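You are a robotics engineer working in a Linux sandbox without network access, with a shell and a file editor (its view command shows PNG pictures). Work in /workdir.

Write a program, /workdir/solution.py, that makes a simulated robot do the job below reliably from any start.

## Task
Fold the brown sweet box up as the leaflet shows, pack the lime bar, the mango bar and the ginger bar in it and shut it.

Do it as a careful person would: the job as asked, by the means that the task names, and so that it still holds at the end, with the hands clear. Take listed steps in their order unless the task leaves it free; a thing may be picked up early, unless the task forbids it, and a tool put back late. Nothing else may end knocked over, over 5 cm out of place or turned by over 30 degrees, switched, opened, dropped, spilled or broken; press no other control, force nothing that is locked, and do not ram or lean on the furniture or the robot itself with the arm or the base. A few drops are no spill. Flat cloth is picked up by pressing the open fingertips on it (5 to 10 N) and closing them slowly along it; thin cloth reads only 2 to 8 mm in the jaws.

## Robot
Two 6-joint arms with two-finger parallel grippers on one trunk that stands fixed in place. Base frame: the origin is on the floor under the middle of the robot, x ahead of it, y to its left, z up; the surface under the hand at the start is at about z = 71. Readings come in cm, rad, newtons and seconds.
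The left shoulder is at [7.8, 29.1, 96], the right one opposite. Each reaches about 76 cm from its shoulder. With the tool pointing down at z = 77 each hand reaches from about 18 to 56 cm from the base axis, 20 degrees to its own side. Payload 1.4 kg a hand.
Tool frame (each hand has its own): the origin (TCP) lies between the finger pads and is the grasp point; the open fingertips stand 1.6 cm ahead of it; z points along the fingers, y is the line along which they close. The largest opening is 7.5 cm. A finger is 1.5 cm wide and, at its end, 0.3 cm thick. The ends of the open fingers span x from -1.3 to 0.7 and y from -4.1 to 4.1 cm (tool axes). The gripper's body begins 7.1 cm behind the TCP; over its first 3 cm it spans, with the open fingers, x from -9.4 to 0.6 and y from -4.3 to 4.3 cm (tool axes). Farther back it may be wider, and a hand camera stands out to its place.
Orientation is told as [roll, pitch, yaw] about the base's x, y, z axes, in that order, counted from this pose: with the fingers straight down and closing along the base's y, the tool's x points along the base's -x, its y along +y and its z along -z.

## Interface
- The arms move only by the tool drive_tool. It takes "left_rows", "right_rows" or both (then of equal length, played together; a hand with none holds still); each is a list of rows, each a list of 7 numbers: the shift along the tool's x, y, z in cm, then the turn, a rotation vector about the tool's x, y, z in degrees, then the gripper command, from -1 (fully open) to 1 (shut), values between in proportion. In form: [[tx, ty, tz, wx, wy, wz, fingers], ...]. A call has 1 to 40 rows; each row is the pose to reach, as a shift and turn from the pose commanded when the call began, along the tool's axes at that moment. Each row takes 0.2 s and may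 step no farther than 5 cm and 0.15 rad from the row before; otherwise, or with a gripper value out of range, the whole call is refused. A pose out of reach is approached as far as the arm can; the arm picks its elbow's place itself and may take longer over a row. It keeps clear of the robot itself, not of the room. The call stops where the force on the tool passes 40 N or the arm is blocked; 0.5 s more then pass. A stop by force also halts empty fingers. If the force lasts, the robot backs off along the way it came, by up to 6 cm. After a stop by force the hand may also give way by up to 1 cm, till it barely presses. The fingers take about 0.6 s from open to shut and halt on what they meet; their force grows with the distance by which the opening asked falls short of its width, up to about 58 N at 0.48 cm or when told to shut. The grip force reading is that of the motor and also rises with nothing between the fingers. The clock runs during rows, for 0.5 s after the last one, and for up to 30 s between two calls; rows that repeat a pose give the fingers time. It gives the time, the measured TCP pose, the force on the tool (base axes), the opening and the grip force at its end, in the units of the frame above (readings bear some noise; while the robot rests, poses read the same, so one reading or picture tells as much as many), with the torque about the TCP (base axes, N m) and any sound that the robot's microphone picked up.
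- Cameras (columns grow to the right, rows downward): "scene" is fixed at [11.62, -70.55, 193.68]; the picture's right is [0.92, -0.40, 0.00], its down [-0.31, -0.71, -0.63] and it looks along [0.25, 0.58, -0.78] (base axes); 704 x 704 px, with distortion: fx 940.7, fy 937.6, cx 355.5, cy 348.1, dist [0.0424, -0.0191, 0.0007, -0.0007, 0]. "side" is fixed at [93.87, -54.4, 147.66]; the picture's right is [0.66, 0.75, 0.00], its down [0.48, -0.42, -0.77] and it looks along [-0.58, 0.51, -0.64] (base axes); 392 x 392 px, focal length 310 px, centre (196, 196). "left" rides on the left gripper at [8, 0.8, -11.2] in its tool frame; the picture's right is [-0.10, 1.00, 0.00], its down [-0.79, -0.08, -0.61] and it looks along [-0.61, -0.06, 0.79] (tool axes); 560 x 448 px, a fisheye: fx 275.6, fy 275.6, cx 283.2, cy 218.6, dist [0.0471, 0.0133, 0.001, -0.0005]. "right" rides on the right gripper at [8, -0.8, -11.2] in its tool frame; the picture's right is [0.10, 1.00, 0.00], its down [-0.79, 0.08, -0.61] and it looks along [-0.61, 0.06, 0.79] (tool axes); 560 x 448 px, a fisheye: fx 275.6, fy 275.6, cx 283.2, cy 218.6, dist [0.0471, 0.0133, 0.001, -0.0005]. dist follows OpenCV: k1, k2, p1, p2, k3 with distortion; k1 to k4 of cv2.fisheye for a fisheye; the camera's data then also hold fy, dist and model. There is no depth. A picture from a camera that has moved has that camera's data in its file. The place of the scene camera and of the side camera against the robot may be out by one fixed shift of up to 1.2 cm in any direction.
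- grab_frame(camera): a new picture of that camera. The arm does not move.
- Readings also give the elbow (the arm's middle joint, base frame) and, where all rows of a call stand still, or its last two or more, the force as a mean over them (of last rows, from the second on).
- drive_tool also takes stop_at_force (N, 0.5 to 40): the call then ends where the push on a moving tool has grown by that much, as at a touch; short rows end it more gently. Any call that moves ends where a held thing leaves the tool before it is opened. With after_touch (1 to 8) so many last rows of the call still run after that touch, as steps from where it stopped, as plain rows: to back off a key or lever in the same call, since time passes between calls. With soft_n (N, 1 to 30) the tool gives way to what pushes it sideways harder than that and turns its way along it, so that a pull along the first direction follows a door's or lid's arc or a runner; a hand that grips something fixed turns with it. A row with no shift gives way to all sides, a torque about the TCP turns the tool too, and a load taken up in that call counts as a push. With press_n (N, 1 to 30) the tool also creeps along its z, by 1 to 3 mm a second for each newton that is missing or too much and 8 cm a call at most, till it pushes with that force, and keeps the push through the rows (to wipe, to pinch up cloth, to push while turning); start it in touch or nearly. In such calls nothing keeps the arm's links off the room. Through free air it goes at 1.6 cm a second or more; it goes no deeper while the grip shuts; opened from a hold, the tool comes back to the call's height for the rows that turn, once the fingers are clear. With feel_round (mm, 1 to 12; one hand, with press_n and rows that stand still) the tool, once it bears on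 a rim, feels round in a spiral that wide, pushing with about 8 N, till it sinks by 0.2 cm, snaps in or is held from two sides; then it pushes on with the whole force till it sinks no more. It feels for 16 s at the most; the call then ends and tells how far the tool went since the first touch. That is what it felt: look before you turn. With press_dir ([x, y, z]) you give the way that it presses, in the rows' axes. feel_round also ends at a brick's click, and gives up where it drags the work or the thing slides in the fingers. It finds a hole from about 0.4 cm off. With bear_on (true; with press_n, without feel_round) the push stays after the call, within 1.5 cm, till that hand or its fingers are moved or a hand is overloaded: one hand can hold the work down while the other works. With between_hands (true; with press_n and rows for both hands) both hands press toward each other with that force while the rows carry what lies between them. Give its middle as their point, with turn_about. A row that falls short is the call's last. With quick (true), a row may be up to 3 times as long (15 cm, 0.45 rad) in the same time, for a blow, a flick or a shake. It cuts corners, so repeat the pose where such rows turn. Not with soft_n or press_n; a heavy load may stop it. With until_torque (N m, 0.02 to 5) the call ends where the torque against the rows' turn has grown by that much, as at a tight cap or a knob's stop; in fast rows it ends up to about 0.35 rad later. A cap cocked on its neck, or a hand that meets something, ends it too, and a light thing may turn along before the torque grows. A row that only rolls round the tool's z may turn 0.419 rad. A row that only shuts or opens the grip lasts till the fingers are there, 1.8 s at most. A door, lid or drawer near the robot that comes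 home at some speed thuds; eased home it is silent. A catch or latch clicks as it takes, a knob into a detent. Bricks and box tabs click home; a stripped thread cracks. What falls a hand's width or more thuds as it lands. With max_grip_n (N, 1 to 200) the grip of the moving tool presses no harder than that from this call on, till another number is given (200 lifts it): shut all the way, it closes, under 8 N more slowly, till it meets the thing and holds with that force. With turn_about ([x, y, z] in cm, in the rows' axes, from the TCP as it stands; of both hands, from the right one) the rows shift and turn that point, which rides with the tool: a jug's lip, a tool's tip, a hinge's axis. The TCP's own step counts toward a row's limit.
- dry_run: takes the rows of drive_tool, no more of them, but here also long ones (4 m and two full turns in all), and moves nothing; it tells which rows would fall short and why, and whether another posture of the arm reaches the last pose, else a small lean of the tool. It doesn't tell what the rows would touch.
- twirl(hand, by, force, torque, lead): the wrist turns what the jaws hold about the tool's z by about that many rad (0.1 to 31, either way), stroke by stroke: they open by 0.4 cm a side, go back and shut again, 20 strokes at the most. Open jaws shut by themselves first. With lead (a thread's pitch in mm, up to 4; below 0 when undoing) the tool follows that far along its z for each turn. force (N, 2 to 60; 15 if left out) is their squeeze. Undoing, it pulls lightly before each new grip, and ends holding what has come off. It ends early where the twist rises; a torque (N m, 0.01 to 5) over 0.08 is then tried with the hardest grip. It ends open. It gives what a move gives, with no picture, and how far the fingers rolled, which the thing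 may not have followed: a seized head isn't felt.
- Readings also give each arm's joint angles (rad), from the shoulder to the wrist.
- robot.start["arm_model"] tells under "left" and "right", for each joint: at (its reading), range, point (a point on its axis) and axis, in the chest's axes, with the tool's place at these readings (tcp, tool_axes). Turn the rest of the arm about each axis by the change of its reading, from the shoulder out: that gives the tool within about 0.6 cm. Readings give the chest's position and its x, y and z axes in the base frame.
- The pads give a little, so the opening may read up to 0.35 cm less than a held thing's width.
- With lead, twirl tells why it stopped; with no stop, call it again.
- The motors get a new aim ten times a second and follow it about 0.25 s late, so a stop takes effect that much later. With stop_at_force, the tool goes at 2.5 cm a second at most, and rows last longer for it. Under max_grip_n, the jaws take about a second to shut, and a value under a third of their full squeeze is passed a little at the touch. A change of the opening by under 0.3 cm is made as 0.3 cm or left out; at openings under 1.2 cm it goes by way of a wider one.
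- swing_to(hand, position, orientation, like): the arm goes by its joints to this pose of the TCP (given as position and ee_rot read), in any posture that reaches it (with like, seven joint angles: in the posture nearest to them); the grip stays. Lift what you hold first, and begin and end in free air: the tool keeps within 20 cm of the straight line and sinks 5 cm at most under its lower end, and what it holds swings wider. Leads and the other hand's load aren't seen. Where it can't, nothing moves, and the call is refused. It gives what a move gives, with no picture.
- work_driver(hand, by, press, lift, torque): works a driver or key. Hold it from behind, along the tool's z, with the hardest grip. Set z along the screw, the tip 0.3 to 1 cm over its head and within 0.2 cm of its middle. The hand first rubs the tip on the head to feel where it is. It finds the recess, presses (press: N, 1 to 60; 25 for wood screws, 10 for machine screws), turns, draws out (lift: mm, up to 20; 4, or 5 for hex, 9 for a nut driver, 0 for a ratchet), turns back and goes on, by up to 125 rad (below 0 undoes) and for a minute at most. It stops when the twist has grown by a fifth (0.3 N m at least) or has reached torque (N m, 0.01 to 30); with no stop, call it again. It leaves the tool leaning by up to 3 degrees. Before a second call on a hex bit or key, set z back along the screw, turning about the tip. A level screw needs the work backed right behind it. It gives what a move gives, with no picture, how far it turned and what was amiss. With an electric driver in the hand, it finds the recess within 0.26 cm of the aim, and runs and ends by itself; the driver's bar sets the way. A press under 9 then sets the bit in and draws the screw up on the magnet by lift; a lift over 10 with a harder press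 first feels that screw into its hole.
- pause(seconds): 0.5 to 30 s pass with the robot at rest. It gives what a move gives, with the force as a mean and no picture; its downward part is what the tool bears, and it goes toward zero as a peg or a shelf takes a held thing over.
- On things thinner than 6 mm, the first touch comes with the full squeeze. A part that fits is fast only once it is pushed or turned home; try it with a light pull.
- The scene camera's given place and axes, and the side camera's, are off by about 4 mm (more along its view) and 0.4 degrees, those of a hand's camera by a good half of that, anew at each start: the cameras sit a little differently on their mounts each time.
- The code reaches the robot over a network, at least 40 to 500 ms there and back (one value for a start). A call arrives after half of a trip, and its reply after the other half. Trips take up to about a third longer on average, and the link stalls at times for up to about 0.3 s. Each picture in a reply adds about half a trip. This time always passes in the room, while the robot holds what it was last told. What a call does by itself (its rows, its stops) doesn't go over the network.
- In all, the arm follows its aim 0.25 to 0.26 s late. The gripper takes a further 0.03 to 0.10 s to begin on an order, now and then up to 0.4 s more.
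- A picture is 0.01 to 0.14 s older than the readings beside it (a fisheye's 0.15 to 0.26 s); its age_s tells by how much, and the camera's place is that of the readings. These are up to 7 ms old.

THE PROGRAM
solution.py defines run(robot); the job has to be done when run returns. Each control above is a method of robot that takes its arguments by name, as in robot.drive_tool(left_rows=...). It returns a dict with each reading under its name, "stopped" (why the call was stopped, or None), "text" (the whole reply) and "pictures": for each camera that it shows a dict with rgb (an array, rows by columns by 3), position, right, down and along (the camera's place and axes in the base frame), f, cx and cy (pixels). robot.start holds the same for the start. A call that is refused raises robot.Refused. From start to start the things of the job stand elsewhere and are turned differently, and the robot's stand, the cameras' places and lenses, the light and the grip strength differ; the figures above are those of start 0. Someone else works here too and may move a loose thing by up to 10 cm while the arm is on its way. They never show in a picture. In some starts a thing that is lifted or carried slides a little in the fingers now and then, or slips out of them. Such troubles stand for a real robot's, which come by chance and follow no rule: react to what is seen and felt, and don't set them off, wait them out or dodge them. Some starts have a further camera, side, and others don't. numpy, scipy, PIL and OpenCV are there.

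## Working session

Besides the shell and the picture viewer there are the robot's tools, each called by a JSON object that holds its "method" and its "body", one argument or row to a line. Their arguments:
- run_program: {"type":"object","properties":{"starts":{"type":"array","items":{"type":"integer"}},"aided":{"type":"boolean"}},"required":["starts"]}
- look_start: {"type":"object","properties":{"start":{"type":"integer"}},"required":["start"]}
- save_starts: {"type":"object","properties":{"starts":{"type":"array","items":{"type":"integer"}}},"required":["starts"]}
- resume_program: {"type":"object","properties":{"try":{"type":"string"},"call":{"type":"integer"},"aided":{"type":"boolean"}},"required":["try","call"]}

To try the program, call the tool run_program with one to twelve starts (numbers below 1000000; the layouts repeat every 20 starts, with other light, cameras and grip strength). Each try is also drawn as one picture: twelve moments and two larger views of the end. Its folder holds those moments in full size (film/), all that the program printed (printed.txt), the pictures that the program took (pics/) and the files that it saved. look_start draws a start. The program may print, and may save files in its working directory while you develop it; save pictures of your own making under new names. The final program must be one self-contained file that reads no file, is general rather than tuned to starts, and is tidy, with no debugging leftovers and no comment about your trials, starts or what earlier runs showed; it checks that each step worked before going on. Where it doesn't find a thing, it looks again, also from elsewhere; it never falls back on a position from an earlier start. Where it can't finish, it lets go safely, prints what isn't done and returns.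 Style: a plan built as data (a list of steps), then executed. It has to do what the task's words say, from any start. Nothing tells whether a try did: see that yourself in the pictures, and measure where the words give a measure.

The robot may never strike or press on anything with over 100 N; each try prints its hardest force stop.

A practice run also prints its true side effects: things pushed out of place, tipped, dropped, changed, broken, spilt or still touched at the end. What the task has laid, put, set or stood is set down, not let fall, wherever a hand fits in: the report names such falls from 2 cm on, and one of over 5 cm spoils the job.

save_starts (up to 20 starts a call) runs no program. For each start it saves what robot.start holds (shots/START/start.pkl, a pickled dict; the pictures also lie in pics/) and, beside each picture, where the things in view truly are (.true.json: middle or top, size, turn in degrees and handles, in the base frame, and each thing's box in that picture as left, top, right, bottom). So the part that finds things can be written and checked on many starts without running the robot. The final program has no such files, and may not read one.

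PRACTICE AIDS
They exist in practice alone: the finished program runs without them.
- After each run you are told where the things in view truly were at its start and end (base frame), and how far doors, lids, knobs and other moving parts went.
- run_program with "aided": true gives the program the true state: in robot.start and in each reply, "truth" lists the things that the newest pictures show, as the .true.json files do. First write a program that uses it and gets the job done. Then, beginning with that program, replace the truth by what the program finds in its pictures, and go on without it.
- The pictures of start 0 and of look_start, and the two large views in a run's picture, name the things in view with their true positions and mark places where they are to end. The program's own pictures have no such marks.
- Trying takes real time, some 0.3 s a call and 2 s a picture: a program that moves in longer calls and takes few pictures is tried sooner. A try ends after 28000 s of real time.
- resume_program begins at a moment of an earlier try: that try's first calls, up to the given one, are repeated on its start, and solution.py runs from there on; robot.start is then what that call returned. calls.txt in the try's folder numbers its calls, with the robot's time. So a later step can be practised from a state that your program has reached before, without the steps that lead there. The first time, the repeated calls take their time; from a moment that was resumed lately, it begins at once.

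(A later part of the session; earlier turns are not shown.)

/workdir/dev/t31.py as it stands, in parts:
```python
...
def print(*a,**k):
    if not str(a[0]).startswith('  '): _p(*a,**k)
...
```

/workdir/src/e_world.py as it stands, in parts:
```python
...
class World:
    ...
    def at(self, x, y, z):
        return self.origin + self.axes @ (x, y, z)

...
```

```bash
cd /workdir; cut -c1-200 runs/075_start10/out.txt
```

```text
resumed shut 1062 mismatch 0.02
== shut @1063 t=2038.8
  #1067 r 0.67/193 box 41.5 11.2 -13 err(0.2 -0.1 -0.1 1 t0) ls 91/89 lfe 90/90 lbe 85/85 rs 90/89 rfe 91/90 rbe 87/88 fw 88/90 wt 79/82 iw 102/97 bw 45/44 lf 61 llw 95 rlw 94
  #1071 l 0.67/93 box 41.5 11.1 -14 err(0.2 -0.2 -0.1 0 t0) iw 102/97
      force [-0.18  1.18 -0.74] miss [0.32 0.16 0.1 ]    #1077 true {'iw': 97.4, 'bw': 90.5, 'lbe': 90.0, 'lid': 57.3}
      force [ 0.9  -2.32 -0.94] miss [ 0.2  -0.01  0.12]    #1080 true {'iw': 97.4, 'bw': 90.5, 'lbe': 90.0, 'lid': 55.1}
  #1083 r NOT SEEN 0.49/101 box 41.5 11.1 -14 err(0.3 0.4 -0.1 0 t0) lbe 85/90 iw 102/97 bw 89/90 lid 60~6/55
      force [-0.    1.12 -0.02] miss [-0.02  0.05  0.18]    #1088 true {'lf': 70.8, 'lbe': 89.3, 'iw': 97.4}
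      force [ 0.37 -0.27 -0.17] miss [0.15 0.08 0.16]    #1091 true {'lf': 70.8, 'lbe': 89.3, 'iw': 97.4}
      force [ 0.56  3.03 -1.78] miss [ 0.06 -0.13 -0.13]    #1094 true {'lf': 76.6, 'bw': 83.3, 'lid': 66.5, 'lbe': 89.0, 'iw': 97.4}
      force [ 0.67 -0.78 -0.53] miss [ 0.15  0.13 -0.07]    #1095 true {'lf': 76.7, 'lid': 66.5, 'bw': 83.3, 'lbe': 89.0, 'iw': 97.4}
      force [ 0.55  3.38 -2.29] miss [-0.06 -0.13 -0.09]    #1097 true {'lf': 90.5, 'lid': 67.4, 'bw': 83.5, 'lbe': 89.0, 'iw': 97.4}
      force [ 1.01 -1.24 -0.99] miss [ 0.12  0.1  -0.08]    #1098 true {'lf': 90.4, 'lid': 67.4, 'bw': 83.5, 'lbe': 89.0, 'iw': 97.4}
      force [ 0.38  4.13 -2.5 ] miss [-0.12  0.06 -0.02]    #1099 true {'lf': 97.1, 'lid': 65.6, 'bw': 83.1, 'lbe': 89.0, 'iw': 97.4}
      force [ 1.18 -1.41 -1.15] miss [ 0.09  0.08 -0.03]    #1100 true {'lf': 97.2, 'lid': 65.7, 'bw': 83.1, 'lbe': 89.0, 'iw': 97.4}
      force [ 0.27  3.66 -1.25] miss [0.04 0.04 0.16]    #1103 true {'lf': 104.4, 'lid': 67.3, 'bw': 83.5, 'lbe': 89.0, 'iw': 97.4}
      force [ 0.94 -0.87 -0.41] miss [-0.05  0.04  0.01]    #1104 true {'lf': 104.4, 'lid': 67.2, 'bw': 83.5, 'lbe': 89.0, 'iw': 97.4}
      force [ 0.31  3.53 -2.33] miss [-0.02 -0.05 -0.03]    #1106 true {'lf': 105.2, 'lid': 70.0, 'bw': 84.2, 'lbe': 89.1, 'iw': 97.4}
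      force [ 0.87 -0.66 -0.1 ] miss [-0.08 -0.02 -0.05]    #1107 true {'lf': 105.2, 'lid': 70.0, 'bw': 84.2, 'lbe': 89.1, 'iw': 97.4}
      force [-0.01  2.75  0.15] miss [0.02 0.13 0.15]    #1111 true {'lf': 102.0, 'lid': 74.5, 'lbe': 89.2, 'iw': 97.4}
      force [ 0.81 -0.66 -0.03] miss [-0.1  -0.05 -0.06]    #1112 true {'lf': 102.0, 'lid': 74.4, 'lbe': 89.2, 'iw': 97.4}
      force [ 0.2   4.39 -1.98] miss [0.   0.03 0.05]    #1114 true {'lf': 102.2, 'lid': 77.9, 'iw': 97.4, 'lbe': 89.2}
      force [ 0.71 -0.7  -0.04] miss [-0.13 -0.05 -0.06]    #1115 true {'lf': 102.2, 'lid': 77.9, 'iw': 97.4, 'lbe': 89.2}
      force [ 0.21  4.46 -2.27] miss [-0.01  0.01 -0.07]    #1116 true {'lf': 100.5, 'iw': 97.4, 'lid': 80.3, 'lbe': 89.2}
      force [ 0.4  -0.56  0.08] miss [-0.18 -0.06 -0.03]    #1117 true {'lf': 100.4, 'iw': 97.4, 'lid': 80.3, 'lbe': 89.2}
      force [0.24 0.99 0.17] miss [0.05 0.03 0.07]    #1120 true {'lf': 90.8, 'iw': 97.5, 'lid': 87.0, 'lbe': 89.3}
      force [-0.2  -0.66 -0.59] miss [-0.07 -0.05 -0.1 ]    #1124 true {'lf': 90.8, 'iw': 97.5, 'lbe': 89.3, 'lid': 86.9}
      force [-0.22 -0.03 -1.03] miss [ 0.32 -0.06  0.51]    #1127 true {'lf': 90.3, 'lbe': 89.3, 'iw': 97.5, 'lid': 87.9}
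  #1131 r 0.62/112 box 41.6 10.9 -13 err(-0.0 -0.3 -0.1 0 t0) lbe 85/89 iw 102/98 lid 84/88 lf 92~2/90
    pressed r tip [-0.4  -5.17  4.56] z [-0.01  0.69 -0.72] dq [-0.2 -0.5  1.1  1.   0.4 -0.6] gap 0.0
    #1135 true {'iw': 97.5, 'lf': 84.7, 'lid': 94.8}
    cases [12, 23, 23, 45, 42]
  #1142 r WIDE 0.67/151 box 42.5 11.1 -13 err(0.9 -0.1 -0.2 0 t0) lbe 85/89 iw 102/98 bw 83 lid 98/95 lf 93~5/85
== done @1144 t=2193.1
```

View /workdir/runs/075_start10/film.png

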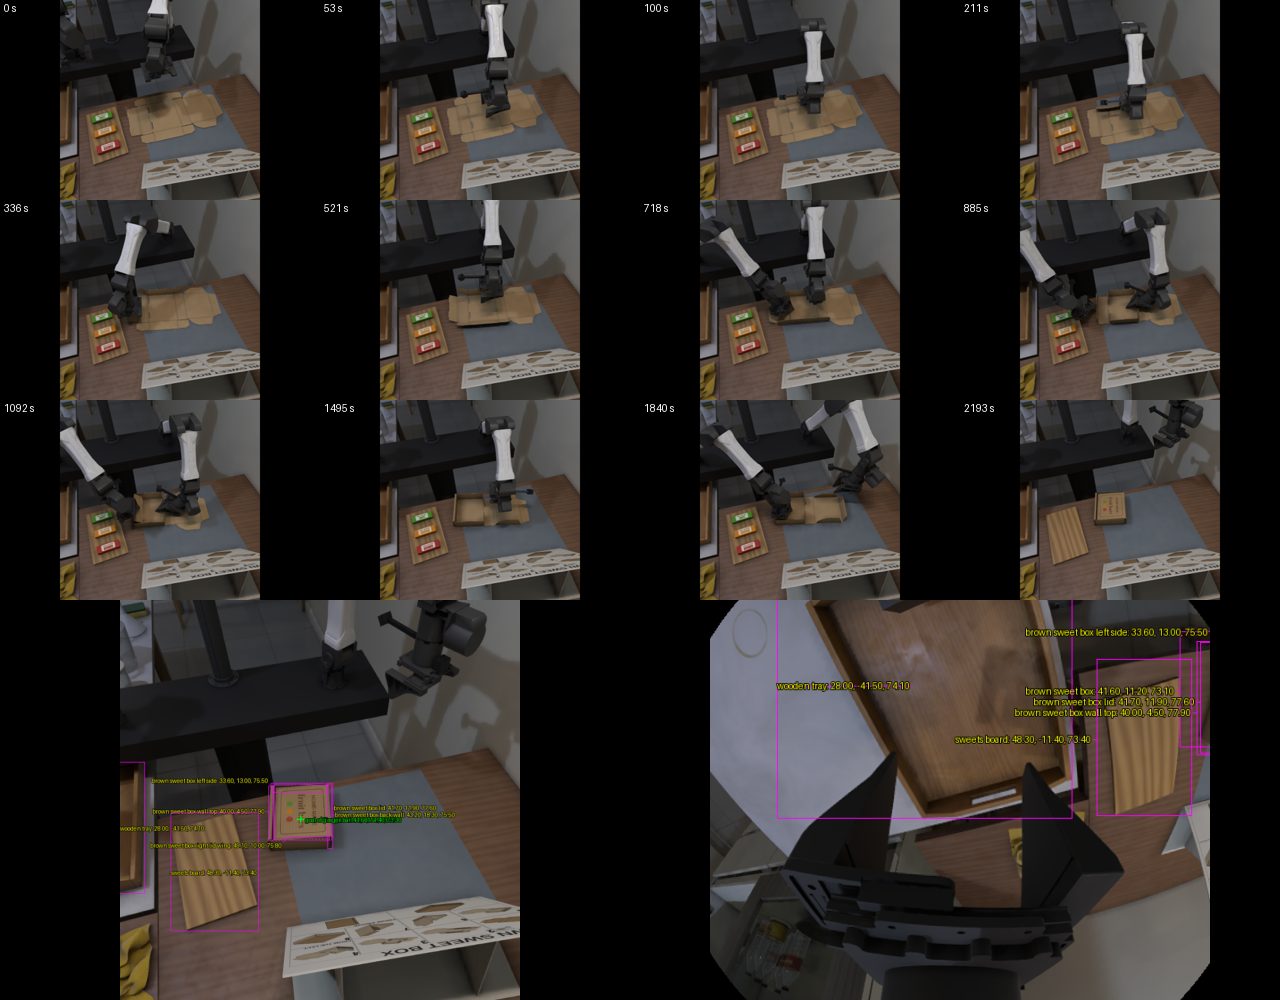

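{"method": "resume_program", "body": {
  "try": "074_start16",
  "call": 1053,
  "aided": true
}}

```text
start 16: the program ran to its end; ended at 2153 s after 96 calls; force stops 0; side effects: none; picture: runs/076_start16/film.png
truly, at the start (base frame, cm): brown sweet box middle [46.3, 16.4, 73.1], turned 31.0 degrees; lime bar middle [45.4, -12.5, 74.7], turned -88.0 degrees; brown sweet box inside top [46.2, 16.6, 73.3], turned 31.0 degrees; mango bar middle [53.4, -12.3, 74.7], turned -88.0 degrees; ginger bar middle [61.4, -12.0, 74.7], turned -88.0 degrees; brown sweet box left back ear middle [32.4, 19.2, 73.1], turned to 0.0 degrees (shut 90.0, open 0.0); brown sweet box left side middle [37.2, 11.1, 73.1], turned to 0.0 degrees (shut 90.0, open 0.0); brown sweet box back wall middle [41.4, 24.6, 73.1], turned to -0.0 degrees (shut 90.0, open 0.0); brown sweet box left lid wing middle [28.6, 27.8, 73.1], turned to 0.0 degrees (shut 90.0, open 0.0); wooden tray middle [28.0, -41.5, 74.1], turned 0.0 degrees; brown sweet box left front ear middle [42.2, 2.7, 73.1], turned to -0.0 degrees (shut 90.0, open 0.0); brown sweet box lid middle [36.9, 32.4, 73.1], turned to -0.0 degrees (shut 90.0, open 0.0); brown sweet box front wall middle [51.1, 8.2, 73.1], turned to -0.0 degrees (shut 90.0, open 0.0); brown sweet box wall top middle [52.5, 5.9, 73.1], turned to -0.0 degrees (shut 90.0, open 0.0); brown sweet box right back ear middle [50.5, 29.9, 73.1], turned to 0.0 degrees (shut 90.0, open 0.0); brown sweet box right side middle [55.3, 21.8, 73.1], turned to -0.0 degrees (shut 90.0, open 0.0)
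truly, at the end (base frame, cm): brown sweet box middle [42.8, 10.9, 73.1], turned -9.0 degrees; lime bar middle [47.4, 10.7, 74.1], turned -100.0 degrees; brown sweet box inside top [42.8, 11.1, 73.3], turned -9.0 degrees; mango bar middle [43.3, 11.5, 74.1], turned -100.0 degrees; ginger bar middle [38.7, 12.5, 74.1], turned -101.0 degrees; wooden tray middle [28.0, -41.5, 74.1], turned 0.0 degrees; brown sweet box left back ear middle [38.5, 18.6, 75.5], turned to 89.4 degrees (shut 90.0, open 0.0); brown sweet box back wall middle [44.0, 18.1, 75.5], turned to 87.5 degrees (shut 90.0, open 0.0); brown sweet box left lid wing middle [35.4, 12.6, 75.8], turned to 93.8 degrees (shut 90.0, open 0.0); brown sweet box left side middle [34.7, 12.3, 75.5], turned to 89.6 degrees (shut 90.0, open 0.0); brown sweet box lid middle [42.9, 11.6, 77.6], turned to 94.6 degrees (shut 90.0, open 0.0); brown sweet box right back ear middle [49.4, 16.8, 75.5], turned to 89.6 degrees (shut 90.0, open 0.0); brown sweet box left front ear middle [36.5, 5.0, 75.5], turned to 89.6 degrees (shut 90.0, open 0.0); brown sweet box wall top middle [41.7, 4.2, 77.9], turned to 79.5 degrees (shut 90.0, open 0.0); brown sweet box right lid wing middle [50.4, 10.1, 75.8], turned to 91.5 degrees (shut 90.0, open 0.0); brown sweet box lid flap middle [41.8, 5.0, 75.5], turned to 85.0 degrees (shut 90.0, open 0.0)
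truly, parts that move: brown sweet box left back ear turns from 90 (shut) to 0 (open) degrees: 0 at the start, -28.4 to 145.8 on the way, 89.4 at the end; brown sweet box left side turns from 90 (shut) to 0 (open) degrees: 0 at the start, 0 to 146.9 on the way, 89.6 at the end; brown sweet box back wall turns from 90 (shut) to 0 (open) degrees: -0 at the start, -0.1 to 90.6 on the way, 87.5 at the end; brown sweet box left lid wing turns from 90 (shut) to 0 (open) degrees: 0 at the start, 0 to 160.3 on the way, 93.8 at the end; brown sweet box left front ear turns from 90 (shut) to 0 (open) degrees: -0 at the start, -28.5 to 145.2 on the way, 89.6 at the end; brown sweet box lid turns from 90 (shut) to 0 (open) degrees: -0 at the start, -0.6 to 94.6 on the way, 94.6 at the end; brown sweet box front wall turns from 90 (shut) to 0 (open) degrees: -0 at the start, -0.6 to 90.9 on the way, 89.5 at the end; brown sweet box wall top turns from 90 (shut) to 0 (open) degrees: -0 at the start, -0.8 to 81.8 on the way, 79.5 at the end
real s 352 cpu 55
```

{"method": "resume_program", "body": {
  "try": "074_start5",
  "call": 1091,
  "aided": true
}}

```text
start 5: the program ran to its end; ended at 2220 s after 78 calls; force stops 1, the hardest at 40 N; side effects: none; picture: runs/077_start5/film.png
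truly, at the start (base frame, cm): brown sweet box middle [47.7, 19.6, 73.1], turned -20.0 degrees; lime bar middle [43.9, -11.5, 74.7], turned -91.0 degrees; brown sweet box inside top [47.7, 19.8, 73.3], turned -20.0 degrees; mango bar middle [51.9, -11.6, 74.7], turned -91.0 degrees; ginger bar middle [59.9, -11.7, 74.7], turned -91.0 degrees; wooden tray middle [28.0, -41.5, 74.1], turned 0.0 degrees; brown sweet box left front ear middle [34.5, 14.0, 73.1], turned to -0.0 degrees (shut 90.0, open 0.0); brown sweet box left side middle [37.7, 23.1, 73.1], turned to -0.0 degrees (shut 90.0, open 0.0); brown sweet box wall top middle [43.6, 8.1, 73.1], turned to -0.0 degrees (shut 90.0, open 0.0); brown sweet box front wall middle [44.5, 10.6, 73.1], turned to -0.0 degrees (shut 90.0, open 0.0); brown sweet box inner wall middle [42.7, 5.6, 73.1], turned to 0.0 degrees (shut 90.0, open 0.0); brown sweet box left back ear middle [40.9, 32.1, 73.1], turned to 0.0 degrees (shut 90.0, open 0.0); brown sweet box right front ear middle [54.3, 6.9, 73.1], turned to -0.0 degrees (shut 90.0, open 0.0); brown sweet box back wall middle [50.8, 28.6, 73.1], turned to -0.0 degrees (shut 90.0, open 0.0); brown sweet box right side middle [57.6, 16.1, 73.1], turned to -0.0 degrees (shut 90.0, open 0.0); brown sweet box left lid wing middle [45.0, 40.5, 73.1], turned to 0.0 degrees (shut 90.0, open 0.0)
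truly, at the end (base frame, cm): brown sweet box middle [42.1, 10.7, 73.1], turned -13.0 degrees; lime bar middle [46.3, 9.8, 74.1], turned -104.0 degrees; brown sweet box inside top [42.1, 10.8, 73.3], turned -13.0 degrees; mango bar middle [42.3, 10.6, 74.1], turned -103.0 degrees; ginger bar middle [37.7, 11.8, 74.1], turned -102.0 degrees; wooden tray middle [28.0, -41.5, 74.1], turned 0.0 degrees; brown sweet box left back ear middle [38.3, 18.6, 75.5], turned to 89.4 degrees (shut 90.0, open 0.0); brown sweet box back wall middle [43.8, 17.7, 75.5], turned to 87.4 degrees (shut 90.0, open 0.0); brown sweet box left lid wing middle [34.8, 12.9, 75.9], turned to 94.5 degrees (shut 90.0, open 0.0); brown sweet box left side middle [34.1, 12.6, 75.5], turned to 89.7 degrees (shut 90.0, open 0.0); brown sweet box lid middle [42.3, 11.4, 77.7], turned to 93.6 degrees (shut 90.0, open 0.0); brown sweet box right back ear middle [49.0, 16.1, 75.5], turned to 89.5 degrees (shut 90.0, open 0.0); brown sweet box left front ear middle [29.7, 5.5, 75.5], turned to -67.5 degrees (shut 90.0, open 0.0); brown sweet box wall top middle [40.5, 4.0, 77.9], turned to 79.6 degrees (shut 90.0, open 0.0); brown sweet box right lid wing middle [49.6, 9.3, 75.9], turned to 92.3 degrees (shut 90.0, open 0.0); brown sweet box lid flap middle [40.7, 4.8, 75.7], turned to 86.0 degrees (shut 90.0, open 0.0)
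truly, parts that move: brown sweet box left front ear turns from 90 (shut) to 0 (open) degrees: -0 at the start, -67.5 to 1.4 on the way, -67.5 at the end; brown sweet box left side turns from 90 (shut) to 0 (open) degrees: -0 at the start, -0 to 150.2 on the way, 89.7 at the end; brown sweet box wall top turns from 90 (shut) to 0 (open) degrees: -0 at the start, -0.3 to 81.7 on the way, 79.6 at the end; brown sweet box front wall turns from 90 (shut) to 0 (open) degrees: -0 at the start, -0.1 to 90.8 on the way, 89.4 at the end; brown sweet box inner wall turns from 90 (shut) to 0 (open) degrees: 0 at the start, 0 to 145 on the way, 99.4 at the end; brown sweet box left back ear turns from 90 (shut) to 0 (open) degrees: 0 at the start, -42 to 146.4 on the way, 89.4 at the end; brown sweet box right front ear turns from 90 (shut) to 0 (open) degrees: -0 at the start, -3.4 to 149.7 on the way, 89.6 at the end; brown sweet box back wall turns from 90 (shut) to 0 (open) degrees: -0 at the start, -0.4 to 90.6 on the way, 87.4 at the end
real s 232 cpu 36
```

```bash
cd /workdir; for r in 076_start16 077_start5; do cut -c1-190 runs/$r/out.txt | sed "s/'lbe': [0-9.]*,* *//; s/'rbe': [0-9.]*,* *//; s/'lfe': [-0-9.]*,* *//"; done
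```

```text
resumed shut 1053 mismatch 0.02
== shut @1054 t=1984.4
  #1058 r WIDE 0.67/241 box 42.8 10.9 -13 err(0.4 0.3 -0.1 -1 t0) ls 92/89 lfe 86/90 lbe 84/85 rs 90/89 rfe 86/90 rbe 84/86 fw 89/90 wt 78/80 iw 102/100 bw 45/44 lf 60 llw 95 rlw 93
   #1060  left hand out of reach, approached as far as the arm can=row 7 (row 7: joint 4 at its end (1 is at the shoulder); short by 1.3 cm and 0.017 rad)
  #1063 l 0.64/93 box 42.9 10.9 -13 err(0.5 0.1 -0.1 -1 t0)
      force [-0.65  1.01 -0.63] miss [0.25 0.36 0.22]    #1068 true {'bw': 90.5, 'lid': 62.3, }
      force [ 0.15 -0.56 -0.32] miss [ 0.07  0.08 -0.01]    #1071 true {'lid': 56.7, 'bw': 90.5, }
  #1074 r 0.53/111 box 43.0 10.9 -13 err(0.6 0.1 -0.1 -1 t0) lbe 84/90 rbe 84/90 bw 89/90 lid 59/57
      force [ 0.72  1.18 -1.59] miss [0.1  0.   0.13]    #1078 true {'lf': 70.7, }
      force [-0.05 -1.02 -1.51] miss [0.13 0.13 0.1 ]    #1079 true {'lf': 70.7, }
      force [ 1.06  3.31 -2.83] miss [-0.02 -0.   -0.11]    #1081 true {'lf': 76.4, 'lid': 63.5, }
      force [-0.3  -0.47  0.93] miss [0.08 0.02 0.17]    #1084 true {'lf': 76.4, 'lid': 63.6, }
      force [-1.01  1.65 -1.8 ] miss [-0.33 -0.14 -0.13]    #1088 true {'lf': 83.8, 'lid': 68.8, 'bw': 83.9, }
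      force [-0.38 -0.94  1.53] miss [ 0.04 -0.12  0.19]    #1089 true {'lf': 83.8, 'lid': 68.8, 'bw': 83.9, }
      force [-2.01  4.56 -2.85] miss [-0.14  0.14  0.08]    #1093 true {'lf': 90.1, 'bw': 84.4, 'lid': 71.1, }
      force [ 0.02 -2.35  1.92] miss [ 0.09 -0.15  0.16]    #1096 true {'lf': 90.1, 'lid': 71.1, 'bw': 84.4, }
      force [0.77 0.65 0.38] miss [-0.16 -0.06 -0.02]    #1100 true {'lf': 108.2, 'lid': 66.6, 'bw': 83.4, }
      force [-0.13 -1.97  2.23] miss [-0.11  0.05 -0.09]    #1101 true {'lf': 108.8, 'lid': 66.6, 'bw': 83.3, }
      force [-0.5   2.1  -1.52] miss [-0.22  0.04  0.08]    #1105 true {'lf': 108.2, 'lid': 70.6, 'bw': 84.3, }
      force [-0.29 -1.55  2.39] miss [-0.13  0.08 -0.15]    #1106 true {'lf': 108.2, 'lid': 70.6, 'bw': 84.4, }
      force [-0.72  2.38 -1.89] miss [-0.16  0.08  0.03]    #1107 true {'lf': 107.8, 'lid': 74.3, }
      force [-0.71 -0.95  0.62] miss [-0.15  0.11 -0.22]    #1111 true {'lf': 107.7, 'lid': 74.4, }
      force [-1.26  2.56 -0.53] miss [-0.04  0.15  0.15]    #1115 true {'lf': 106.3, 'lid': 79.0, }
      force [-0.96 -0.49  0.27] miss [-0.07  0.09 -0.04]    #1117 true {'lf': 106.1, 'lid': 78.9, }
      force [-0.83  4.04 -2.48] miss [ 0.06 -0.01 -0.15]    #1119 true {'lf': 106.2, 'lid': 80.6, }
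      force [-0.89 -0.4   0.21] miss [ 0.03  0.   -0.01]    #1120 true {'lf': 105.9, 'lid': 80.6, }
   #1121 STOP row 4 (right hand): the held thing left the tool
      force [ 0.34  0.78 -0.49] miss [0.19 0.09 0.21]    #1125 true {'lf': 94.8, 'lid': 86.6, }
      force [-0.8  -0.28  0.28] miss [-0.1  -0.22 -0.01]    #1126 true {'lf': 94.7, 'lid': 86.6, }
      force [-0.34 -0.15 -1.02] miss [ 0.09 -0.07  0.49]    #1130 true {'lf': 93.4, 'lid': 86.7, }
  #1135 r 0.68/116 box 43.2 11.0 -10 err(0.4 0.1 -0.1 -1 t0) lbe 85/89 rbe 84/89 lid 85/87 lf 93~3/91
    pressed r tip [-0.12 -4.76  4.76] z [-0.    0.7  -0.71] dq [-0.2 -0.2  0.7 -0.1  0.  -0.2] gap 0.0
    #1140 true {'lf': 85.0, 'lid': 94.6}
    cases [23, 23, 23, 47, 47]
  #1147 r 0.68/159 box 43.6 11.2 -10 err(0.8 0.3 -0.1 -1 t0) lbe 85/89 lid 91/95 lf 86~5/85
== done @1149 t=2153.3
resumed shut 1091 mismatch 0.03
== shut @1092 t=2071.7
  #1097 r 0.64/229 box 42.2 10.7 -13 err(-0.0 -0.3 -0.1 1 t0) ls 87/85 lfe 89/-61 lbe 82/85 rs 90/89 rfe 89/90 rbe 90/92 fw 90/89 wt 79/80 iw 101/99 bw 44/44 lf 62 llw 95 rlw 93
  #1102 l 0.65/87 box 42.2 10.7 -14 err(0.0 -0.3 -0.1 0 t0) lfe 89/-61
      force [ 0.49  0.96 -1.99] miss [0.26 0.04 0.15]    #1108 true {'bw': 90.6, 'lid': 61.3}
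      force [ 0.81 -2.25 -2.03] miss [ 0.13  0.06 -0.04]    #1111 true {'bw': 90.6, 'lid': 57.9, }
  #1114 r 0.63/98 box 42.0 10.5 -13 err(-0.2 -0.4 -0.1 1 t0) lbe 82/95 bw 89/91 lid 59/58
      force [-0.08 -0.89 -0.05] miss [ 0.05 -0.14 -0.02]    #1118 true {}
      force [-0.02 -1.72 -1.95] miss [-0.02 -0.1   0.05]    #1119 true {}
      force [ 0.06  0.8  -0.77] miss [ 0.04  0.03 -0.19]    #1120 true {'lf': 71.7, }
      force [-0.02 -2.47 -1.94] miss [-0.01 -0.06  0.02]    #1121 true {'lf': 71.7, }
      force [ 0.44  2.35 -2.05] miss [ 0.07 -0.08 -0.11]    #1123 true {'lf': 87.6, }
      force [-0.06 -2.93 -1.82] miss [-0.01 -0.04  0.04]    #1124 true {'lf': 87.6, }
      force [-0.35  1.69 -0.33] miss [-0.09  0.02  0.18]    #1127 true {'lf': 98.4, }
      force [ 0.19 -3.51 -2.19] miss [ 0.05 -0.06 -0.02]    #1128 true {'lf': 98.4, }
      force [-0.05  2.49 -1.43] miss [ 0.17  0.12 -0.05]    #1129 true {'lf': 101.0, }
      force [ 0.38 -3.46 -1.95] miss [ 0.06 -0.04  0.  ]    #1130 true {'lf': 101.0, }
      force [ 0.22  2.66 -2.36] miss [ 0.15 -0.07 -0.16]    #1131 true {'lf': 103.8, 'lid': 65.0, }
      force [ 0.67 -3.52 -1.84] miss [ 0.1  -0.05  0.  ]    #1132 true {'lf': 103.8, 'lid': 65.0, }
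      force [ 0.28  2.33 -2.2 ] miss [0.09 0.03 0.17]    #1133 true {'lf': 103.5, 'lid': 71.6, }
      force [ 0.92 -3.61 -1.82] miss [ 0.1  -0.03  0.01]    #1134 true {'lf': 103.4, 'lid': 71.7, }
      force [ 0.36  3.06 -1.04] miss [0.06 0.18 0.31]    #1138 true {'lf': 99.6, 'lid': 77.6, }
      force [ 1.13 -3.71 -1.82] miss [ 0.09 -0.04  0.02]    #1139 true {'lf': 99.6, 'lid': 77.6, }
      force [ 0.5   3.69 -1.95] miss [ 0.03  0.03 -0.21]    #1140 true {'lf': 99.8, 'lid': 78.5, }
      force [ 1.37 -3.85 -2.02] miss [ 0.09 -0.05  0.02]    #1141 true {'lf': 99.8, 'lid': 78.5, }
   #1142 STOP row 4 (right hand): the held thing left the tool
      force [-0.61 -1.4   0.13] miss [-0.04  0.14  0.12]    #1146 true {'lf': 94.4, 'lid': 83.5}
      force [ 1.28 -3.23 -1.58] miss [-0.08 -0.09  0.01]    #1147 true {'lf': 94.1, 'lid': 83.7}
      force [ 1.04 -2.23 -3.03] miss [ 0.55 -0.54  0.45]    #1150 true {'lf': 93.5, 'lid': 84.7}
  #1155 r 0.68/76 box 42.2 10.3 -13 err(0.1 -0.4 -0.1 -0 t0) lbe 82/97 lid 80/85 lf 92/93
    pressed r tip [-0.01 -4.7   4.77] z [-0.    0.71 -0.71] dq [-0.3  0.   0.4 -0.1 -0.2 -0.2] gap 0.0
    #1160 true {'lf': 87.5, 'lid': 92.6, }
    cases [27, 17, 17, 45, 44]
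  #1167 r 0.74/121 box 42.2 10.2 -13 err(0.1 -0.5 -0.1 -0 t0) lfe 89/-68 lbe 78/89 lid 93/94 lf 93~5/86
== done @1169 t=2219.8
```

```bash
cd /workdir; for s in 12 14 10 1 16; do echo "--- $s"; sed -n '/^== up/,/^== lift/p' runs/074_start$s/out.txt | head -16 | cut -c1-170 | sed "s/'[lr][bf]e': [-0-9.]*,* *//g; s/'[lr]s': [-0-9.]*,* *//g"; done; for s in 1 5 7 8 10 12 13 14 15 16 17 18; do echo -n "$s: "; python3 - <<EOF
import pickle
d=pickle.load(open('/workdir/runs/074_start$s/dev.pkl','rb'))
sn={v[0]:n for n,v in d['snaps'].items()}
out=[]; iw=None; mx=0; at={}
for n,name,k,r in d['log']:
    for t in r.get('truth') or []:
        if t['name'].endswith('inner wall'): iw=t['now']; mx=max(mx,iw)
    for s in ('far','lfe','up'):
        if sn.get(s)==n: at[s]=(iw,mx)
print(at)
EOF
done
```

```text
--- 12
== up @396 t=914.4
  #399 r 0.71/123 box 39.5 17.5 -10 err(-0.2 0.1 -0.1 0 t0)
      force [-0.49  3.78 -1.51] miss [-0.13  0.14  0.09]    #403 true {}
      force [-0.6   5.38 -2.06] miss [-0.08  0.97  0.28]    #405 true {}
      force [-0.6   5.47 -1.9 ] miss [-0.05  1.8   0.43]    #406 true {}
      force [-0.72  5.58 -1.62] miss [-0.08  2.61  0.4 ]    #408 true {'iw': 22.5}
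      force [-0.74  5.54 -1.71] miss [-0.07  3.2   0.01]    #409 true {}
      force [-0.7   5.36 -2.06] miss [-0.09  3.55 -0.56]    #411 true {'iw': 33.1}
     r tip [  0.09 -16.55   1.66] z [-0.01 -0.12 -0.99] dq [-1.3 -0.8  0.8  5.8  3.6 -1.6] gap 0.0
    #411 true {'iw': 33.1}
  #415 r 0.68/114 box 39.4 17.6 -10 err(-0.3 0.1 -0.1 -0 t0) iw 50~12/24
  #418 r 0.72/120 box 39.4 17.6 -10 err(-0.3 0.1 -0.1 -0 t0) iw 23/24
      force [-0.05 -0.33  0.21] miss [ 0.15  0.02 -0.04]    #422 true {}
      force [-0.11 -0.35  0.53] miss [-0.05 -0.14 -0.05]    #423 true {}
      force [-0.14 -0.38  0.39] miss [-0.01  0.02  0.14]    #425 true {}
      force [-0.31 -0.8   1.25] miss [-0.06  0.03  0.24]    #427 true {}
--- 14
== up @459 t=1036.5
  #462 r 0.78/137 box 39.5 17.6 -8 err(-0.2 0.3 0.1 0 t0)
      force [-1.24  5.11 -2.19] miss [-0.22  0.22  0.1 ]    #468 true {}
      force [-0.57  5.31 -2.17] miss [-0.18  1.06  0.18]    #471 true {}
      force [-0.55  5.34 -2.12] miss [-0.16  1.75  0.22]    #472 true {}
      force [-0.82  5.6  -1.54] miss [-0.21  2.54  0.32]    #475 true {}
      force [-0.73  5.44 -1.91] miss [-0.17  3.01 -0.19]    #477 true {}
      force [-0.76  5.48 -1.82] miss [-0.21  3.49 -0.46]    #478 true {'iw': 32.6}
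     r tip [  0.21 -16.5    1.56] z [-0.01 -0.12 -0.99] dq [-1.4 -0.3  0.   5.9  3.8 -1.6] gap 0.0
    #478 true {'iw': 32.6}
  #482 r 0.74/125 box 39.4 17.9 -8 err(-0.3 0.4 0.1 0 t0) iw 50~12/24
  #485 r 0.80/139 box 39.5 17.8 -8 err(-0.2 0.3 0.0 0 t0) iw 22/24
      force [-0.34  0.9  -0.64] miss [-0.13 -0.08 -0.08]    #489 true {}
      force [-0.17  1.05 -0.21] miss [ 0.16 -0.03  0.09]    #490 true {}
      force [-0.12  1.49 -1.11] miss [0.06 0.   0.05]    #492 true {}
      force [-0.2  -0.17  1.15] miss [ 0.17 -0.04  0.1 ]    #495 true {}
--- 10
== up @418 t=833.8
  #421 r 0.83/155 box 42.0 17.6 -10 err(0.1 0.2 0.1 0 t0)
      force [-0.01  1.86  0.08] miss [-0.02 -0.05 -0.01]    #424 true {}
      force [-0.16  5.7  -1.5 ] miss [0.15 0.59 0.15]    #428 true {}
      force [-0.1   5.27 -2.3 ] miss [0.16 1.21 0.03]    #431 true {'iw': 33.7}
      force [-0.33  5.93 -0.66] miss [0.28 2.31 0.53]    #434 true {}
      force [ 0.61 -0.38  2.09] miss [-0.05 -0.39  0.43]    #438 true {'iw': 86.4, 'wt': 4.4}
      force [-0.25  1.06 -0.22] miss [-0.06  0.1   0.11]    #441 true {'iw': 90.1, 'wt': 5.2}
     r tip [  0.06 -13.11   0.99] z [ 0.  0. -1.] dq [-0.1 -0.7  1.6 -1.1  0.   0.3] gap 0.0
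    #441 true {'iw': 90.1, 'wt': 5.2}
  #445 r 0.80/128 box 42.0 17.8 -10 err(0.1 0.2 0.1 0 t0) iw 50~12/54
  #448 r 0.79/118 box 42.1 17.7 -10 err(0.2 0.1 0.0 0 t0) iw 53/54
      force [ 0.24 -1.57  1.84] miss [-0.02 -0.15 -0.03]    #453 true {'iw': 67.1}
      force [0.19 0.04 1.05] miss [-0.01 -0.02 -0.  ]    #455 true {'iw': 79.4, 'wt': 4.4}
      force [0.01 0.37 1.98] miss [-0.06 -0.15 -0.07]    #458 true {'iw': 98.5, 'wt': 7.1, 'fw': 5.3}
      force [ 0.06  0.93 -0.51] miss [-0.09 -0.14 -0.18]    #460 true {'iw': 118.3, 'wt': 8.9}
--- 1
== up @730 t=1346.0
  #733 r 0.85/157 box 40.5 18.2 -10 err(-1.9 -0.1 -0.0 0 t0)
      force [-0.59  3.83 -2.26] miss [-0.18 -0.06 -0.08]    #738 true {}
      force [-0.6   4.18 -1.97] miss [ 0.03 -0.15  0.06]    #740 true {'iw': 42.2}
      force [ 0.3   3.8  -3.56] miss [ 0.03 -0.13 -0.39]    #744 true {'iw': 53.5, 'wt': 5.9}
      force [ 0.26  4.06 -3.42] miss [ 0.01  0.4  -0.58]    #746 true {'iw': 59.1, 'wt': 6.5}
      force [ 0.22  1.94 -2.69] miss [-0.13 -0.09  0.31]    #750 true {'iw': 82.1, 'wt': 7.1}
      force [-0.9   1.74 -0.66] miss [-0.18  0.07  0.13]    #753 true {'iw': 87.5, 'wt': 8.5}
     r tip [  0.18 -13.08   0.97] z [ 0.    0.01 -1.  ] dq [-0.3 -0.4  1.1 -1.1 -0.1  0.2] gap 0.0
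    #753 true {'iw': 87.5, 'wt': 8.5}
  #757 r 0.83/135 box 40.5 18.3 -10 err(-1.9 -0.0 0.0 0 t0) iw 50~12/50
  #760 r 0.82/126 box 40.5 18.2 -10 err(-1.9 -0.1 0.0 0 t0)
      force [-0.17  2.6  -1.21] miss [-0.13 -0.12 -0.12]    #764 true {'iw': 53.7}
      force [-0.23  3.03 -0.79] miss [0.02 0.08 0.17]    #765 true {'iw': 61.2}
      force [-0.18  4.14 -1.51] miss [ 0.01  0.07 -0.01]    #766 true {'iw': 77.1, 'wt': 6.2}
      force [-0.83  2.49  0.63] miss [-0.14 -0.29 -0.06]    #770 true {'iw': 99.4, 'wt': 9.6, 'fw': 10.1}
--- 16
== up @395 t=771.2
  #398 r 0.82/158 box 40.8 17.7 -10 err(0.6 0.3 -0.1 -0 t0)
      force [-0.86  3.62 -1.94] miss [-0.1  -0.13  0.01]    #403 true {'iw': 36.7}
      force [-0.74  4.27 -2.53] miss [0.09 0.19 0.  ]    #404 true {'iw': 42.5}
      force [ 0.14  4.43 -3.17] miss [ 0.16  0.41 -0.3 ]    #407 true {'iw': 51.2, 'wt': 4.4}
      force [ 0.33  3.76 -3.58] miss [ 0.14  0.2  -0.9 ]    #410 true {'iw': 65.5, 'wt': 7.1}
      force [-0.51  1.4  -0.84] miss [-0.2  -0.21 -0.03]    #414 true {'iw': 83.0, 'wt': 8.8}
      force [-0.9   2.03 -1.77] miss [-0.11  0.02 -0.11]    #416 true {'iw': 92.0, 'wt': 8.7}
     r tip [  0.11 -13.03   1.21] z [-0.  0. -1.] dq [-0.2  0.  -0.3  0.2 -0.1  0. ] gap 0.0
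    #416 true {'iw': 92.0, 'wt': 8.7}
  #420 r 0.79/135 box 40.7 17.7 -10 err(0.5 0.3 -0.1 -0 t0) iw 50~12/53
  #423 r 0.76/120 box 40.8 17.8 -10 err(0.6 0.4 -0.1 -0 t0) iw 54/53
      force [-0.82  2.14 -0.9 ] miss [-0.03 -0.08  0.03]    #428 true {'iw': 70.1}
      force [ 0.09  2.81 -0.32] miss [0.18 0.09 0.11]    #432 true {'iw': 80.8, 'wt': 6.1, 'fw': 6.2}
      force [-0.62  4.68 -1.35] miss [-0.17  0.04  0.13]    #434 true {'iw': 101.1, 'wt': 9.1, 'fw': 8.0}
      force [-1.08  3.95 -1.21] miss [-0.02 -0.16  0.06]    #437 true {'iw': 128.1, 'wt': 8.8}
1: {'far': (31.9, 59.5), 'lfe': (31.6, 59.5), 'up': (31.6, 59.5)}
5: {'far': (32.8, 61.3), 'lfe': (32.6, 61.3), 'up': (32.3, 61.3)}
7: {'far': (32.6, 59.8), 'lfe': (32.2, 59.8), 'up': (32.2, 59.8)}
8: {'far': (30.9, 58.3), 'lfe': (30.8, 58.3), 'up': (30.7, 58.3)}
10: {'far': (29.6, 56.4), 'lfe': (29.4, 56.4), 'up': (29.4, 56.4)}
12: {'far': (27.8, 53.2), 'lfe': (27.6, 53.2), 'up': (27.5, 53.2)}
13: {'far': (32.0, 59.2), 'lfe': (31.8, 59.2), 'up': (31.8, 59.2)}
14: {'far': (27.7, 52.7), 'lfe': (27.4, 52.7), 'up': (27.4, 52.7)}
15: {'far': (30.0, 56.9), 'lfe': (29.9, 56.9), 'up': (29.9, 56.9)}
16: {'far': (32.4, 60.5), 'lfe': (32.2, 60.5), 'up': (32.2, 60.5)}
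17: {'far': (27.0, 52.6), 'lfe': (26.8, 52.6), 'up': (26.8, 52.6)}
18: {'far': (26.9, 51.7)}
```

```bash
cd /workdir; cat src/h_pliers.py src/j_slide.py
```

```text
# ---------------------------------------------------------------- folding a flap with one hand

CREASE_STIFFNESS = 0.066
PAD_STIFFNESS = 57


def springs_to(fold):
    """The angle at which a crease comes to rest after it was held at this one."""
    return max(0.0, 0.63 * fold - 7)


def fold_for(rest):
    return (rest + 7) / 0.63


class Pliers:
    """One fingertip pins the panel that lies on the table while the other finger folds its flap up and over.

    Points are (u, z) across the crease: u runs from the crease out along the flat flap.
    """

    STEEP = 38

    def __init__(self, world, panel, along, flip):
        i = BLANK.index[panel]
        self.length, self.width, span, middle = FLAPS[panel]
        self.panel, self.out, self.start = panel, world.axes @ BLANK.out[i], max(0.0, world.angle(panel))
        self.origin = world.at(*(BLANK.pivot[i] + (middle + along * span) * BLANK.axis[i]))
        self.flip, self.low = flip, self.start < self.STEEP
        self.away = max(0, self.out @ unit((self.origin - world.arms['left'].points[0]) * (1, 1, 0)))
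        self.edge, self.press = self.face(self.start, 1)[-1, 0], np.interp(self.start, (18, 30, 45), (25, 20, 18))
        self.pin = np.array([-0.4 if self.low else -min(OPEN - 0.7 - self.edge, self.length + 0.5), HALF_CARD])
        self.level = np.degrees(np.interp(self.start, (3, 10), (-0.26, -0.15)) / (self.edge - self.pin[0]))

    def vector(self, u, z):
        return u * self.out + z * EZ

    def face(self, angle, side):
        """Points on the flap's outer (1) or inner (-1) face."""
        radius = np.linspace(0, self.length, 60)[:, None]
        return radius * (cos(angle), sin(angle)) + side * HALF_CARD * np.array([sin(angle), -cos(angle)])

    def resists(self, angle):
        """The force with which the edge springs back."""
        return CREASE_STIFFNESS * self.width * np.clip(angle - self.start, 0, 0.37 * angle + 7) / self.length

    def way(self, tilt, gap, press=0.0, inward=0.0, lift=0.0, slide=0.0, squeeze=0.0):
        closing = self.vector(cos(tilt), sin(tilt))
        inward -= self.away * np.clip(tilt / 20, 0, 1) * (inward + 0.15)
        pin = self.origin + self.vector(*(self.pin + (slide, lift + 0.15 * abs(sin(tilt)))))
        R = frame(self.vector(sin(tilt), -cos(tilt)), self.flip * closing)
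        return Way(pin + (0.15 + gap / 2) * closing, R, max(0.0, gap - squeeze), -press * self.vector(inward, 1), pin)

    def follow(self, arm):
        """Takes the pin to be where it has got to. Gives the tool's tilt."""
        tip, R = arm.pose()
        closing = self.flip * R[:, 1]
        shift = tip - (0.15 + arm.opening / 2) * closing - self.origin
        self.pin[0] = shift @ self.out
        self.origin = self.origin + (shift - self.pin[0] * self.out) * (1, 1, 0)
        return np.degrees(np.arcsin(closing[2]))

    def down(self):
        gap = min(self.edge - self.pin[0] + (0.7 if self.low else 0.9), OPEN)
        over = self.length * sin(min(self.start + 10, 90)) + 1.5
        ways = [self.way(self.level, gap, lift=lift) for lift in (over, 0.8, -0.3)]
        return ways + [self.way(self.level, gap, 12), self.way(self.level, gap, self.press, 0.1)]

    def roll(self, arm, tilt, gap):
        """The flap's edge sticks to the pad and rises as the tool rolls."""
        return self.way(tilt, arm.opening, min(self.press, np.interp(tilt, (15, 33), (25, 21))), 0.2).moved(gap=gap)

    def upright(self, arm):
        """The closing pad drives the flap upright."""
        gaps = np.linspace(min(self.edge - self.pin[0], arm.opening), 0.35, 8)
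        return [self.way(self.level, gap, 20, 0.3, squeeze=0.4) for gap in gaps]

    def overfold(self, start, goal, most_tilt):
        """Drives a steep flap on and presses it down toward the pin."""
        ways = []
        for angle in np.linspace(start, goal, int(abs(goal - start) / 3) + 2):
            outer, inner = self.face(angle, 1) - self.pin, self.face(angle, -1) - self.pin
            tilt = min(max(self.level, 1.1 * (angle - max(self.start, 78))), heading(outer[34]), most_tilt)
            closing, up = (cos(tilt), sin(tilt)), (-sin(tilt), cos(tilt))
            if ways and (inner @ closing).min() < 0.25:
                break
            gap = (outer[34] @ closing if angle > 155 else (outer[outer @ up > -0.1] @ closing).max(initial=0)) - 0.15
            ways.append(self.way(tilt, gap, np.interp(angle, (70, 110), (17, 21)), 0.25))
        return ways

    def release(self, arm):
        tilt = self.follow(arm)
        if self.low:
            return [self.way(tilt, min(self.length + 1.6, OPEN), 12)]
        return [self.way(tilt, arm.opening + 0.6, 18), self.way(tilt / 2, OPEN, 14), self.way(0, OPEN, 10)]

    def lookout(self):
        """A place from which the flap's edge is seen against the table."""
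        return self.way(0, OPEN, lift=6.5, slide=-14 - self.pin[0])


def plan_pliers(rig, panel):
    """The pliers for the most effective stroke that the left arm can reach, and their greatest tilt."""
    world, options = rig.world, []
    rims = world.rims([panel] + BLANK.borne_by(panel))
    for tilt in (40, 37, 34, 31, 28, 25, 22) if world.angle(panel) < Pliers.STEEP else (31, 27, 24, 20):
        for along in (0, -1, 1):
            for flip in (1, -1):
                pliers = Pliers(world, panel, along, flip)
                checks = [pliers.way(-2, 7, 23), pliers.way(tilt, 4.2, 21, 0.2) if pliers.low else pliers.way(tilt, 3, 19, 0.2)]
                if min(way.clearance(rims) for way in checks) > 0.3:
                    options.append((checks, 0.012 * tilt - 0.025 * abs(along), (pliers, tilt)))
    return rig.choose('left', options, 'the ' + panel)


def set_down(rig, pliers):
    """Presses the pin on the card, touching down anew where it lands aside. Tells whether it bears."""
    arm, down, shift = rig.arms['left'], pliers.down(), 0
    rig.move('left', down[:2], max_grip_n=35)
    for _ in range(3 * pliers.low):
        shift += (down[1].tip - arm.pose()[0]) @ pliers.out
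        rig.move('left', [way.moved(shift * pliers.out) for way in down[1:3]], speed=0.8)
        print('     touch', round(shift, 2), round((arm.pose()[0] - down[2].tip) @ pliers.out, 2))  # DEV
        if abs((arm.pose()[0] - down[2].tip) @ pliers.out) < 0.25:
            break
    return rig.move('left', [way.moved(shift * pliers.out) for way in down[2:]], speed=0.8)


def grip_edge(rig, pliers):
    """Closes on a low flap's edge, which slides the pin into the crease. Tells what the edge does, or None after a stop."""
    arm = rig.arms['left']
    pliers.level -= np.clip(pliers.follow(arm) - pliers.level, -1.5, 1.5)
    width, wanted = pliers.edge - 0.2, np.interp(pliers.start, (3, 13), (16, 22))
    for _ in range(4):
        if arm.gap < width + 0.1 and not rig.move('left', [pliers.roll(arm, pliers.level, width + 0.15)], rest=0):
            return None
        if not rig.move('left', [pliers.roll(arm, pliers.level, width - wanted / PAD_STIFFNESS)]):
            return None
        pliers.follow(arm)
        tell(rig, 'left', pliers.panel, width)  # DEV
        if arm.grip > 0.72 * wanted:
            break
        if pliers.start > 18 and arm.grip < 6 and arm.opening < pliers.edge - 0.5:
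            return 'yields'
        width = arm.gap + (arm.grip / PAD_STIFFNESS if arm.grip > 1 else -0.05)
    return 'resists'


def pry(rig, pliers, goal, most_tilt):
    """Raises a flap that is gripped by its edge while the grip lasts. Gives how far."""
    arm, risen = rig.arms['left'], 0
    most = min(goal - pliers.start, most_tilt - pliers.level)
    while risen < most and arm.grip * (0.4 + sin(pliers.start)) > pliers.resists(pliers.start + risen + 5):
        steps = np.linspace(risen, min(risen + 6, most), 5)[1:]
        if not rig.move('left', [pliers.roll(arm, pliers.level + step, arm.gap) for step in steps], rest=0):
            break
        risen = steps[-1]
    return pliers.start + risen


def press_over(rig, pliers, goal, most_tilt):
    """Folds a steep flap over to the goal, minding where the pin has slid to. Gives how far."""
    reached = pliers.start
    for angle in (78, 105, goal - 20, goal - 7, goal):
        if reached < angle <= goal:
            if not rig.move('left', pliers.overfold(reached, angle, most_tilt), speed=0.6, spin=0.055, rest=2):
                break
            tell(rig, 'left', pliers.panel, angle)  # DEV
            pliers.follow(rig.arms['left'])
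            reached = angle
    return reached


def stroke(rig, pliers, goal, most_tilt):
    """Folds a flap as far toward the goal as one stroke can, holds it and lets it go. Gives about how far that was."""
    arm = rig.arms['left']
    edge = set_down(rig, pliers) and (grip_edge(rig, pliers) if pliers.low else 'steep')
    if edge == 'steep':
        reached = press_over(rig, pliers, goal, most_tilt)
    elif edge == 'resists':
        reached = pry(rig, pliers, goal, most_tilt)
    elif edge == 'yields':
        rig.move('left', pliers.upright(arm), speed=0.6, rest=4)
        reached = np.degrees(np.arccos(min(arm.opening / pliers.length, 1)))
    else:
        reached = pliers.start
        rig.move('left', [Way(*arm.pose(), min(arm.opening + 1.5, OPEN))], rest=2)
    tell(rig, 'left', pliers.panel, reached)  # DEV
    if edge:
        rig.wait(4)
        rig.move('left', pliers.release(arm), speed=0.45)
    rig.lift_off('left', pliers.length + 1.5)
    return reached


def fold_once(rig, panel, goal, done=lambda: False):
    """Makes one stroke on a flap, unless it is done, and looks how it stays. Gives about how far the stroke went."""
    world = rig.world
    place_box(rig)
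    if not rig.approach('left', lambda: [plan_pliers(rig, panel)[0].down()], done):
        return 0
    pliers, most_tilt = plan_pliers(rig, panel)
    reached = stroke(rig, pliers, goal, most_tilt)
    world.stir(0.5, 2)
    world.expect(panel, 90, 6)
    if reached > 135:
        for ear in BLANK.borne_by(panel):
            world.expect(ear, 0.6 * (138 - reached), 3.9)
    rig.travel('left', pliers.lookout())
    rig.measure('left', panel, max(pliers.start, springs_to(reached)), 6 if pliers.low else 10)
    return reached


def fold_flap(rig, panel, least, goal):
    """Folds a flap toward the goal, stroke by stroke, till it stays at the least angle."""
    world, most = rig.world, min(goal + 12, 176)

    def done():
        return world.beyond(panel, least)

    for _ in range(12):
        reached = fold_once(rig, panel, goal, done)
        if done():
            return
        if reached >= goal:
            goal = min(goal + np.clip(fold_for(least + 3) - fold_for(world.angle(panel)), 0, 8), most)
    raise Failed(f'the {panel} does not stay folded')


def press_side(rig, side, goal):
    """Presses a standing side inward once more, so that it comes to rest nearer to upright."""
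    for _ in range(3):
        if fold_once(rig, side, goal) >= goal - 7 and rig.world.beyond(side, 72):
            return
    raise Failed(f'the {side} does not stay upright')


# ---------------------------------------------------------------- sliding the box

def drag_box(rig, x, y):
    """Presses the shut fingers on the base and drags the box to a place."""
    world, arm = rig.world, rig.arms['left']

    def plan():
        point = world.at(np.clip(44 - world.origin[0], -3, 1.5), 0, HALF_CARD)
        way = Way(point, leaning(heading(point - arm.points[0]), 0, 0), 0)
        return [[way.moved(8 * EZ), way.moved(EZ), way.moved(-0.3 * EZ), way.moved(force=-10 * EZ)]]

    for _ in range(5):
        ways, = rig.approach('left', plan)
        shift = np.r_[(x, y) - world.origin[:2], 0]
        if np.linalg.norm(shift) < 1.3:
            return
        rig.move('left', ways[1:2], max_grip_n=10)
        rig.move('left', ways[2:], speed=0.8)
        before, pull = arm.pose()[0], 2.0
        for _ in range(4):
            rig.move('left', [ways[-1].moved(shift, force=pull * unit(shift) - 10 * EZ)], speed=0.7)
            short = (before + shift - arm.pose()[0]) @ unit(shift)
            if short < 0.4:
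                break
            pull += min(1.5 * short, 2)
        world.x[:2] += (arm.pose()[0] - before)[:2]
        rig.lift_off('left')
        world.stir(1.2, 3)
    raise Failed('the blank does not come along')


def slide_box(rig, x, y, yaw):
    """Takes the box by its near side and slides it to where both hands reach it."""
    world = rig.world

    def plan():
        options = []
        point, out, normal = world.spot('left side', 1.8)
        for flip in (1, -1):
            grasp = Way(point, frame(-out, flip * normal), 0)
            carry = []
            for s in np.linspace(0, 1, 6):
                Q = turn(EZ, s * (yaw - world.yaw))
                middle = world.origin + s * np.array([x - world.origin[0], y - world.origin[1], 0])
                carry.append(Way(middle + Q @ (point - world.origin) + 0.25 * EZ, Q @ grasp.R, 0))
            options.append(([grasp, carry[-1]], 0, [grasp.moved(5 * out, 3.5), grasp.moved(gap=3.5), grasp] + carry))
        return [rig.choose('left', options, 'the near side')]

    for _ in range(4):
        ways, = rig.approach('left', plan)
        if np.hypot(x - world.origin[0], y - world.origin[1]) < 1.2 and abs(yaw - world.yaw) < 4:
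            return
        rig.move('left', ways[:2], speed=1.5, max_grip_n=18)
        rig.move('left', ways[2:3], rest=7)
        rig.move('left', ways[3:] + [ways[-1].moved(-0.25 * EZ)], speed=1.0, spin=0.06)
        rig.move('left', [ways[-1].moved(-0.25 * EZ, 3.5)], rest=3)
        rig.move('left', [ways[-1].moved(-5 * ways[-1].R[:, 2], 3.5)], speed=1.5)
        world.x[[0, 1, 3]] = x, y, np.radians(yaw)
        world.stir(1, 4)
    raise Failed('the box does not come along')


def place_box(rig):
    """Brings the box to the place where it is wanted, unless it is near enough."""
    world, (x, y, yaw, slack, twist) = rig.world, rig.place
    if world.origin[0] > x - 1.3 and np.linalg.norm((x, y) - world.origin[:2]) < slack and abs(yaw - world.yaw) < twist:
        return
    rig.park('right')
    if world.angle('left side') > 65:
        slide_box(rig, x, y, yaw)
    else:
        drag_box(rig, x, y)
```

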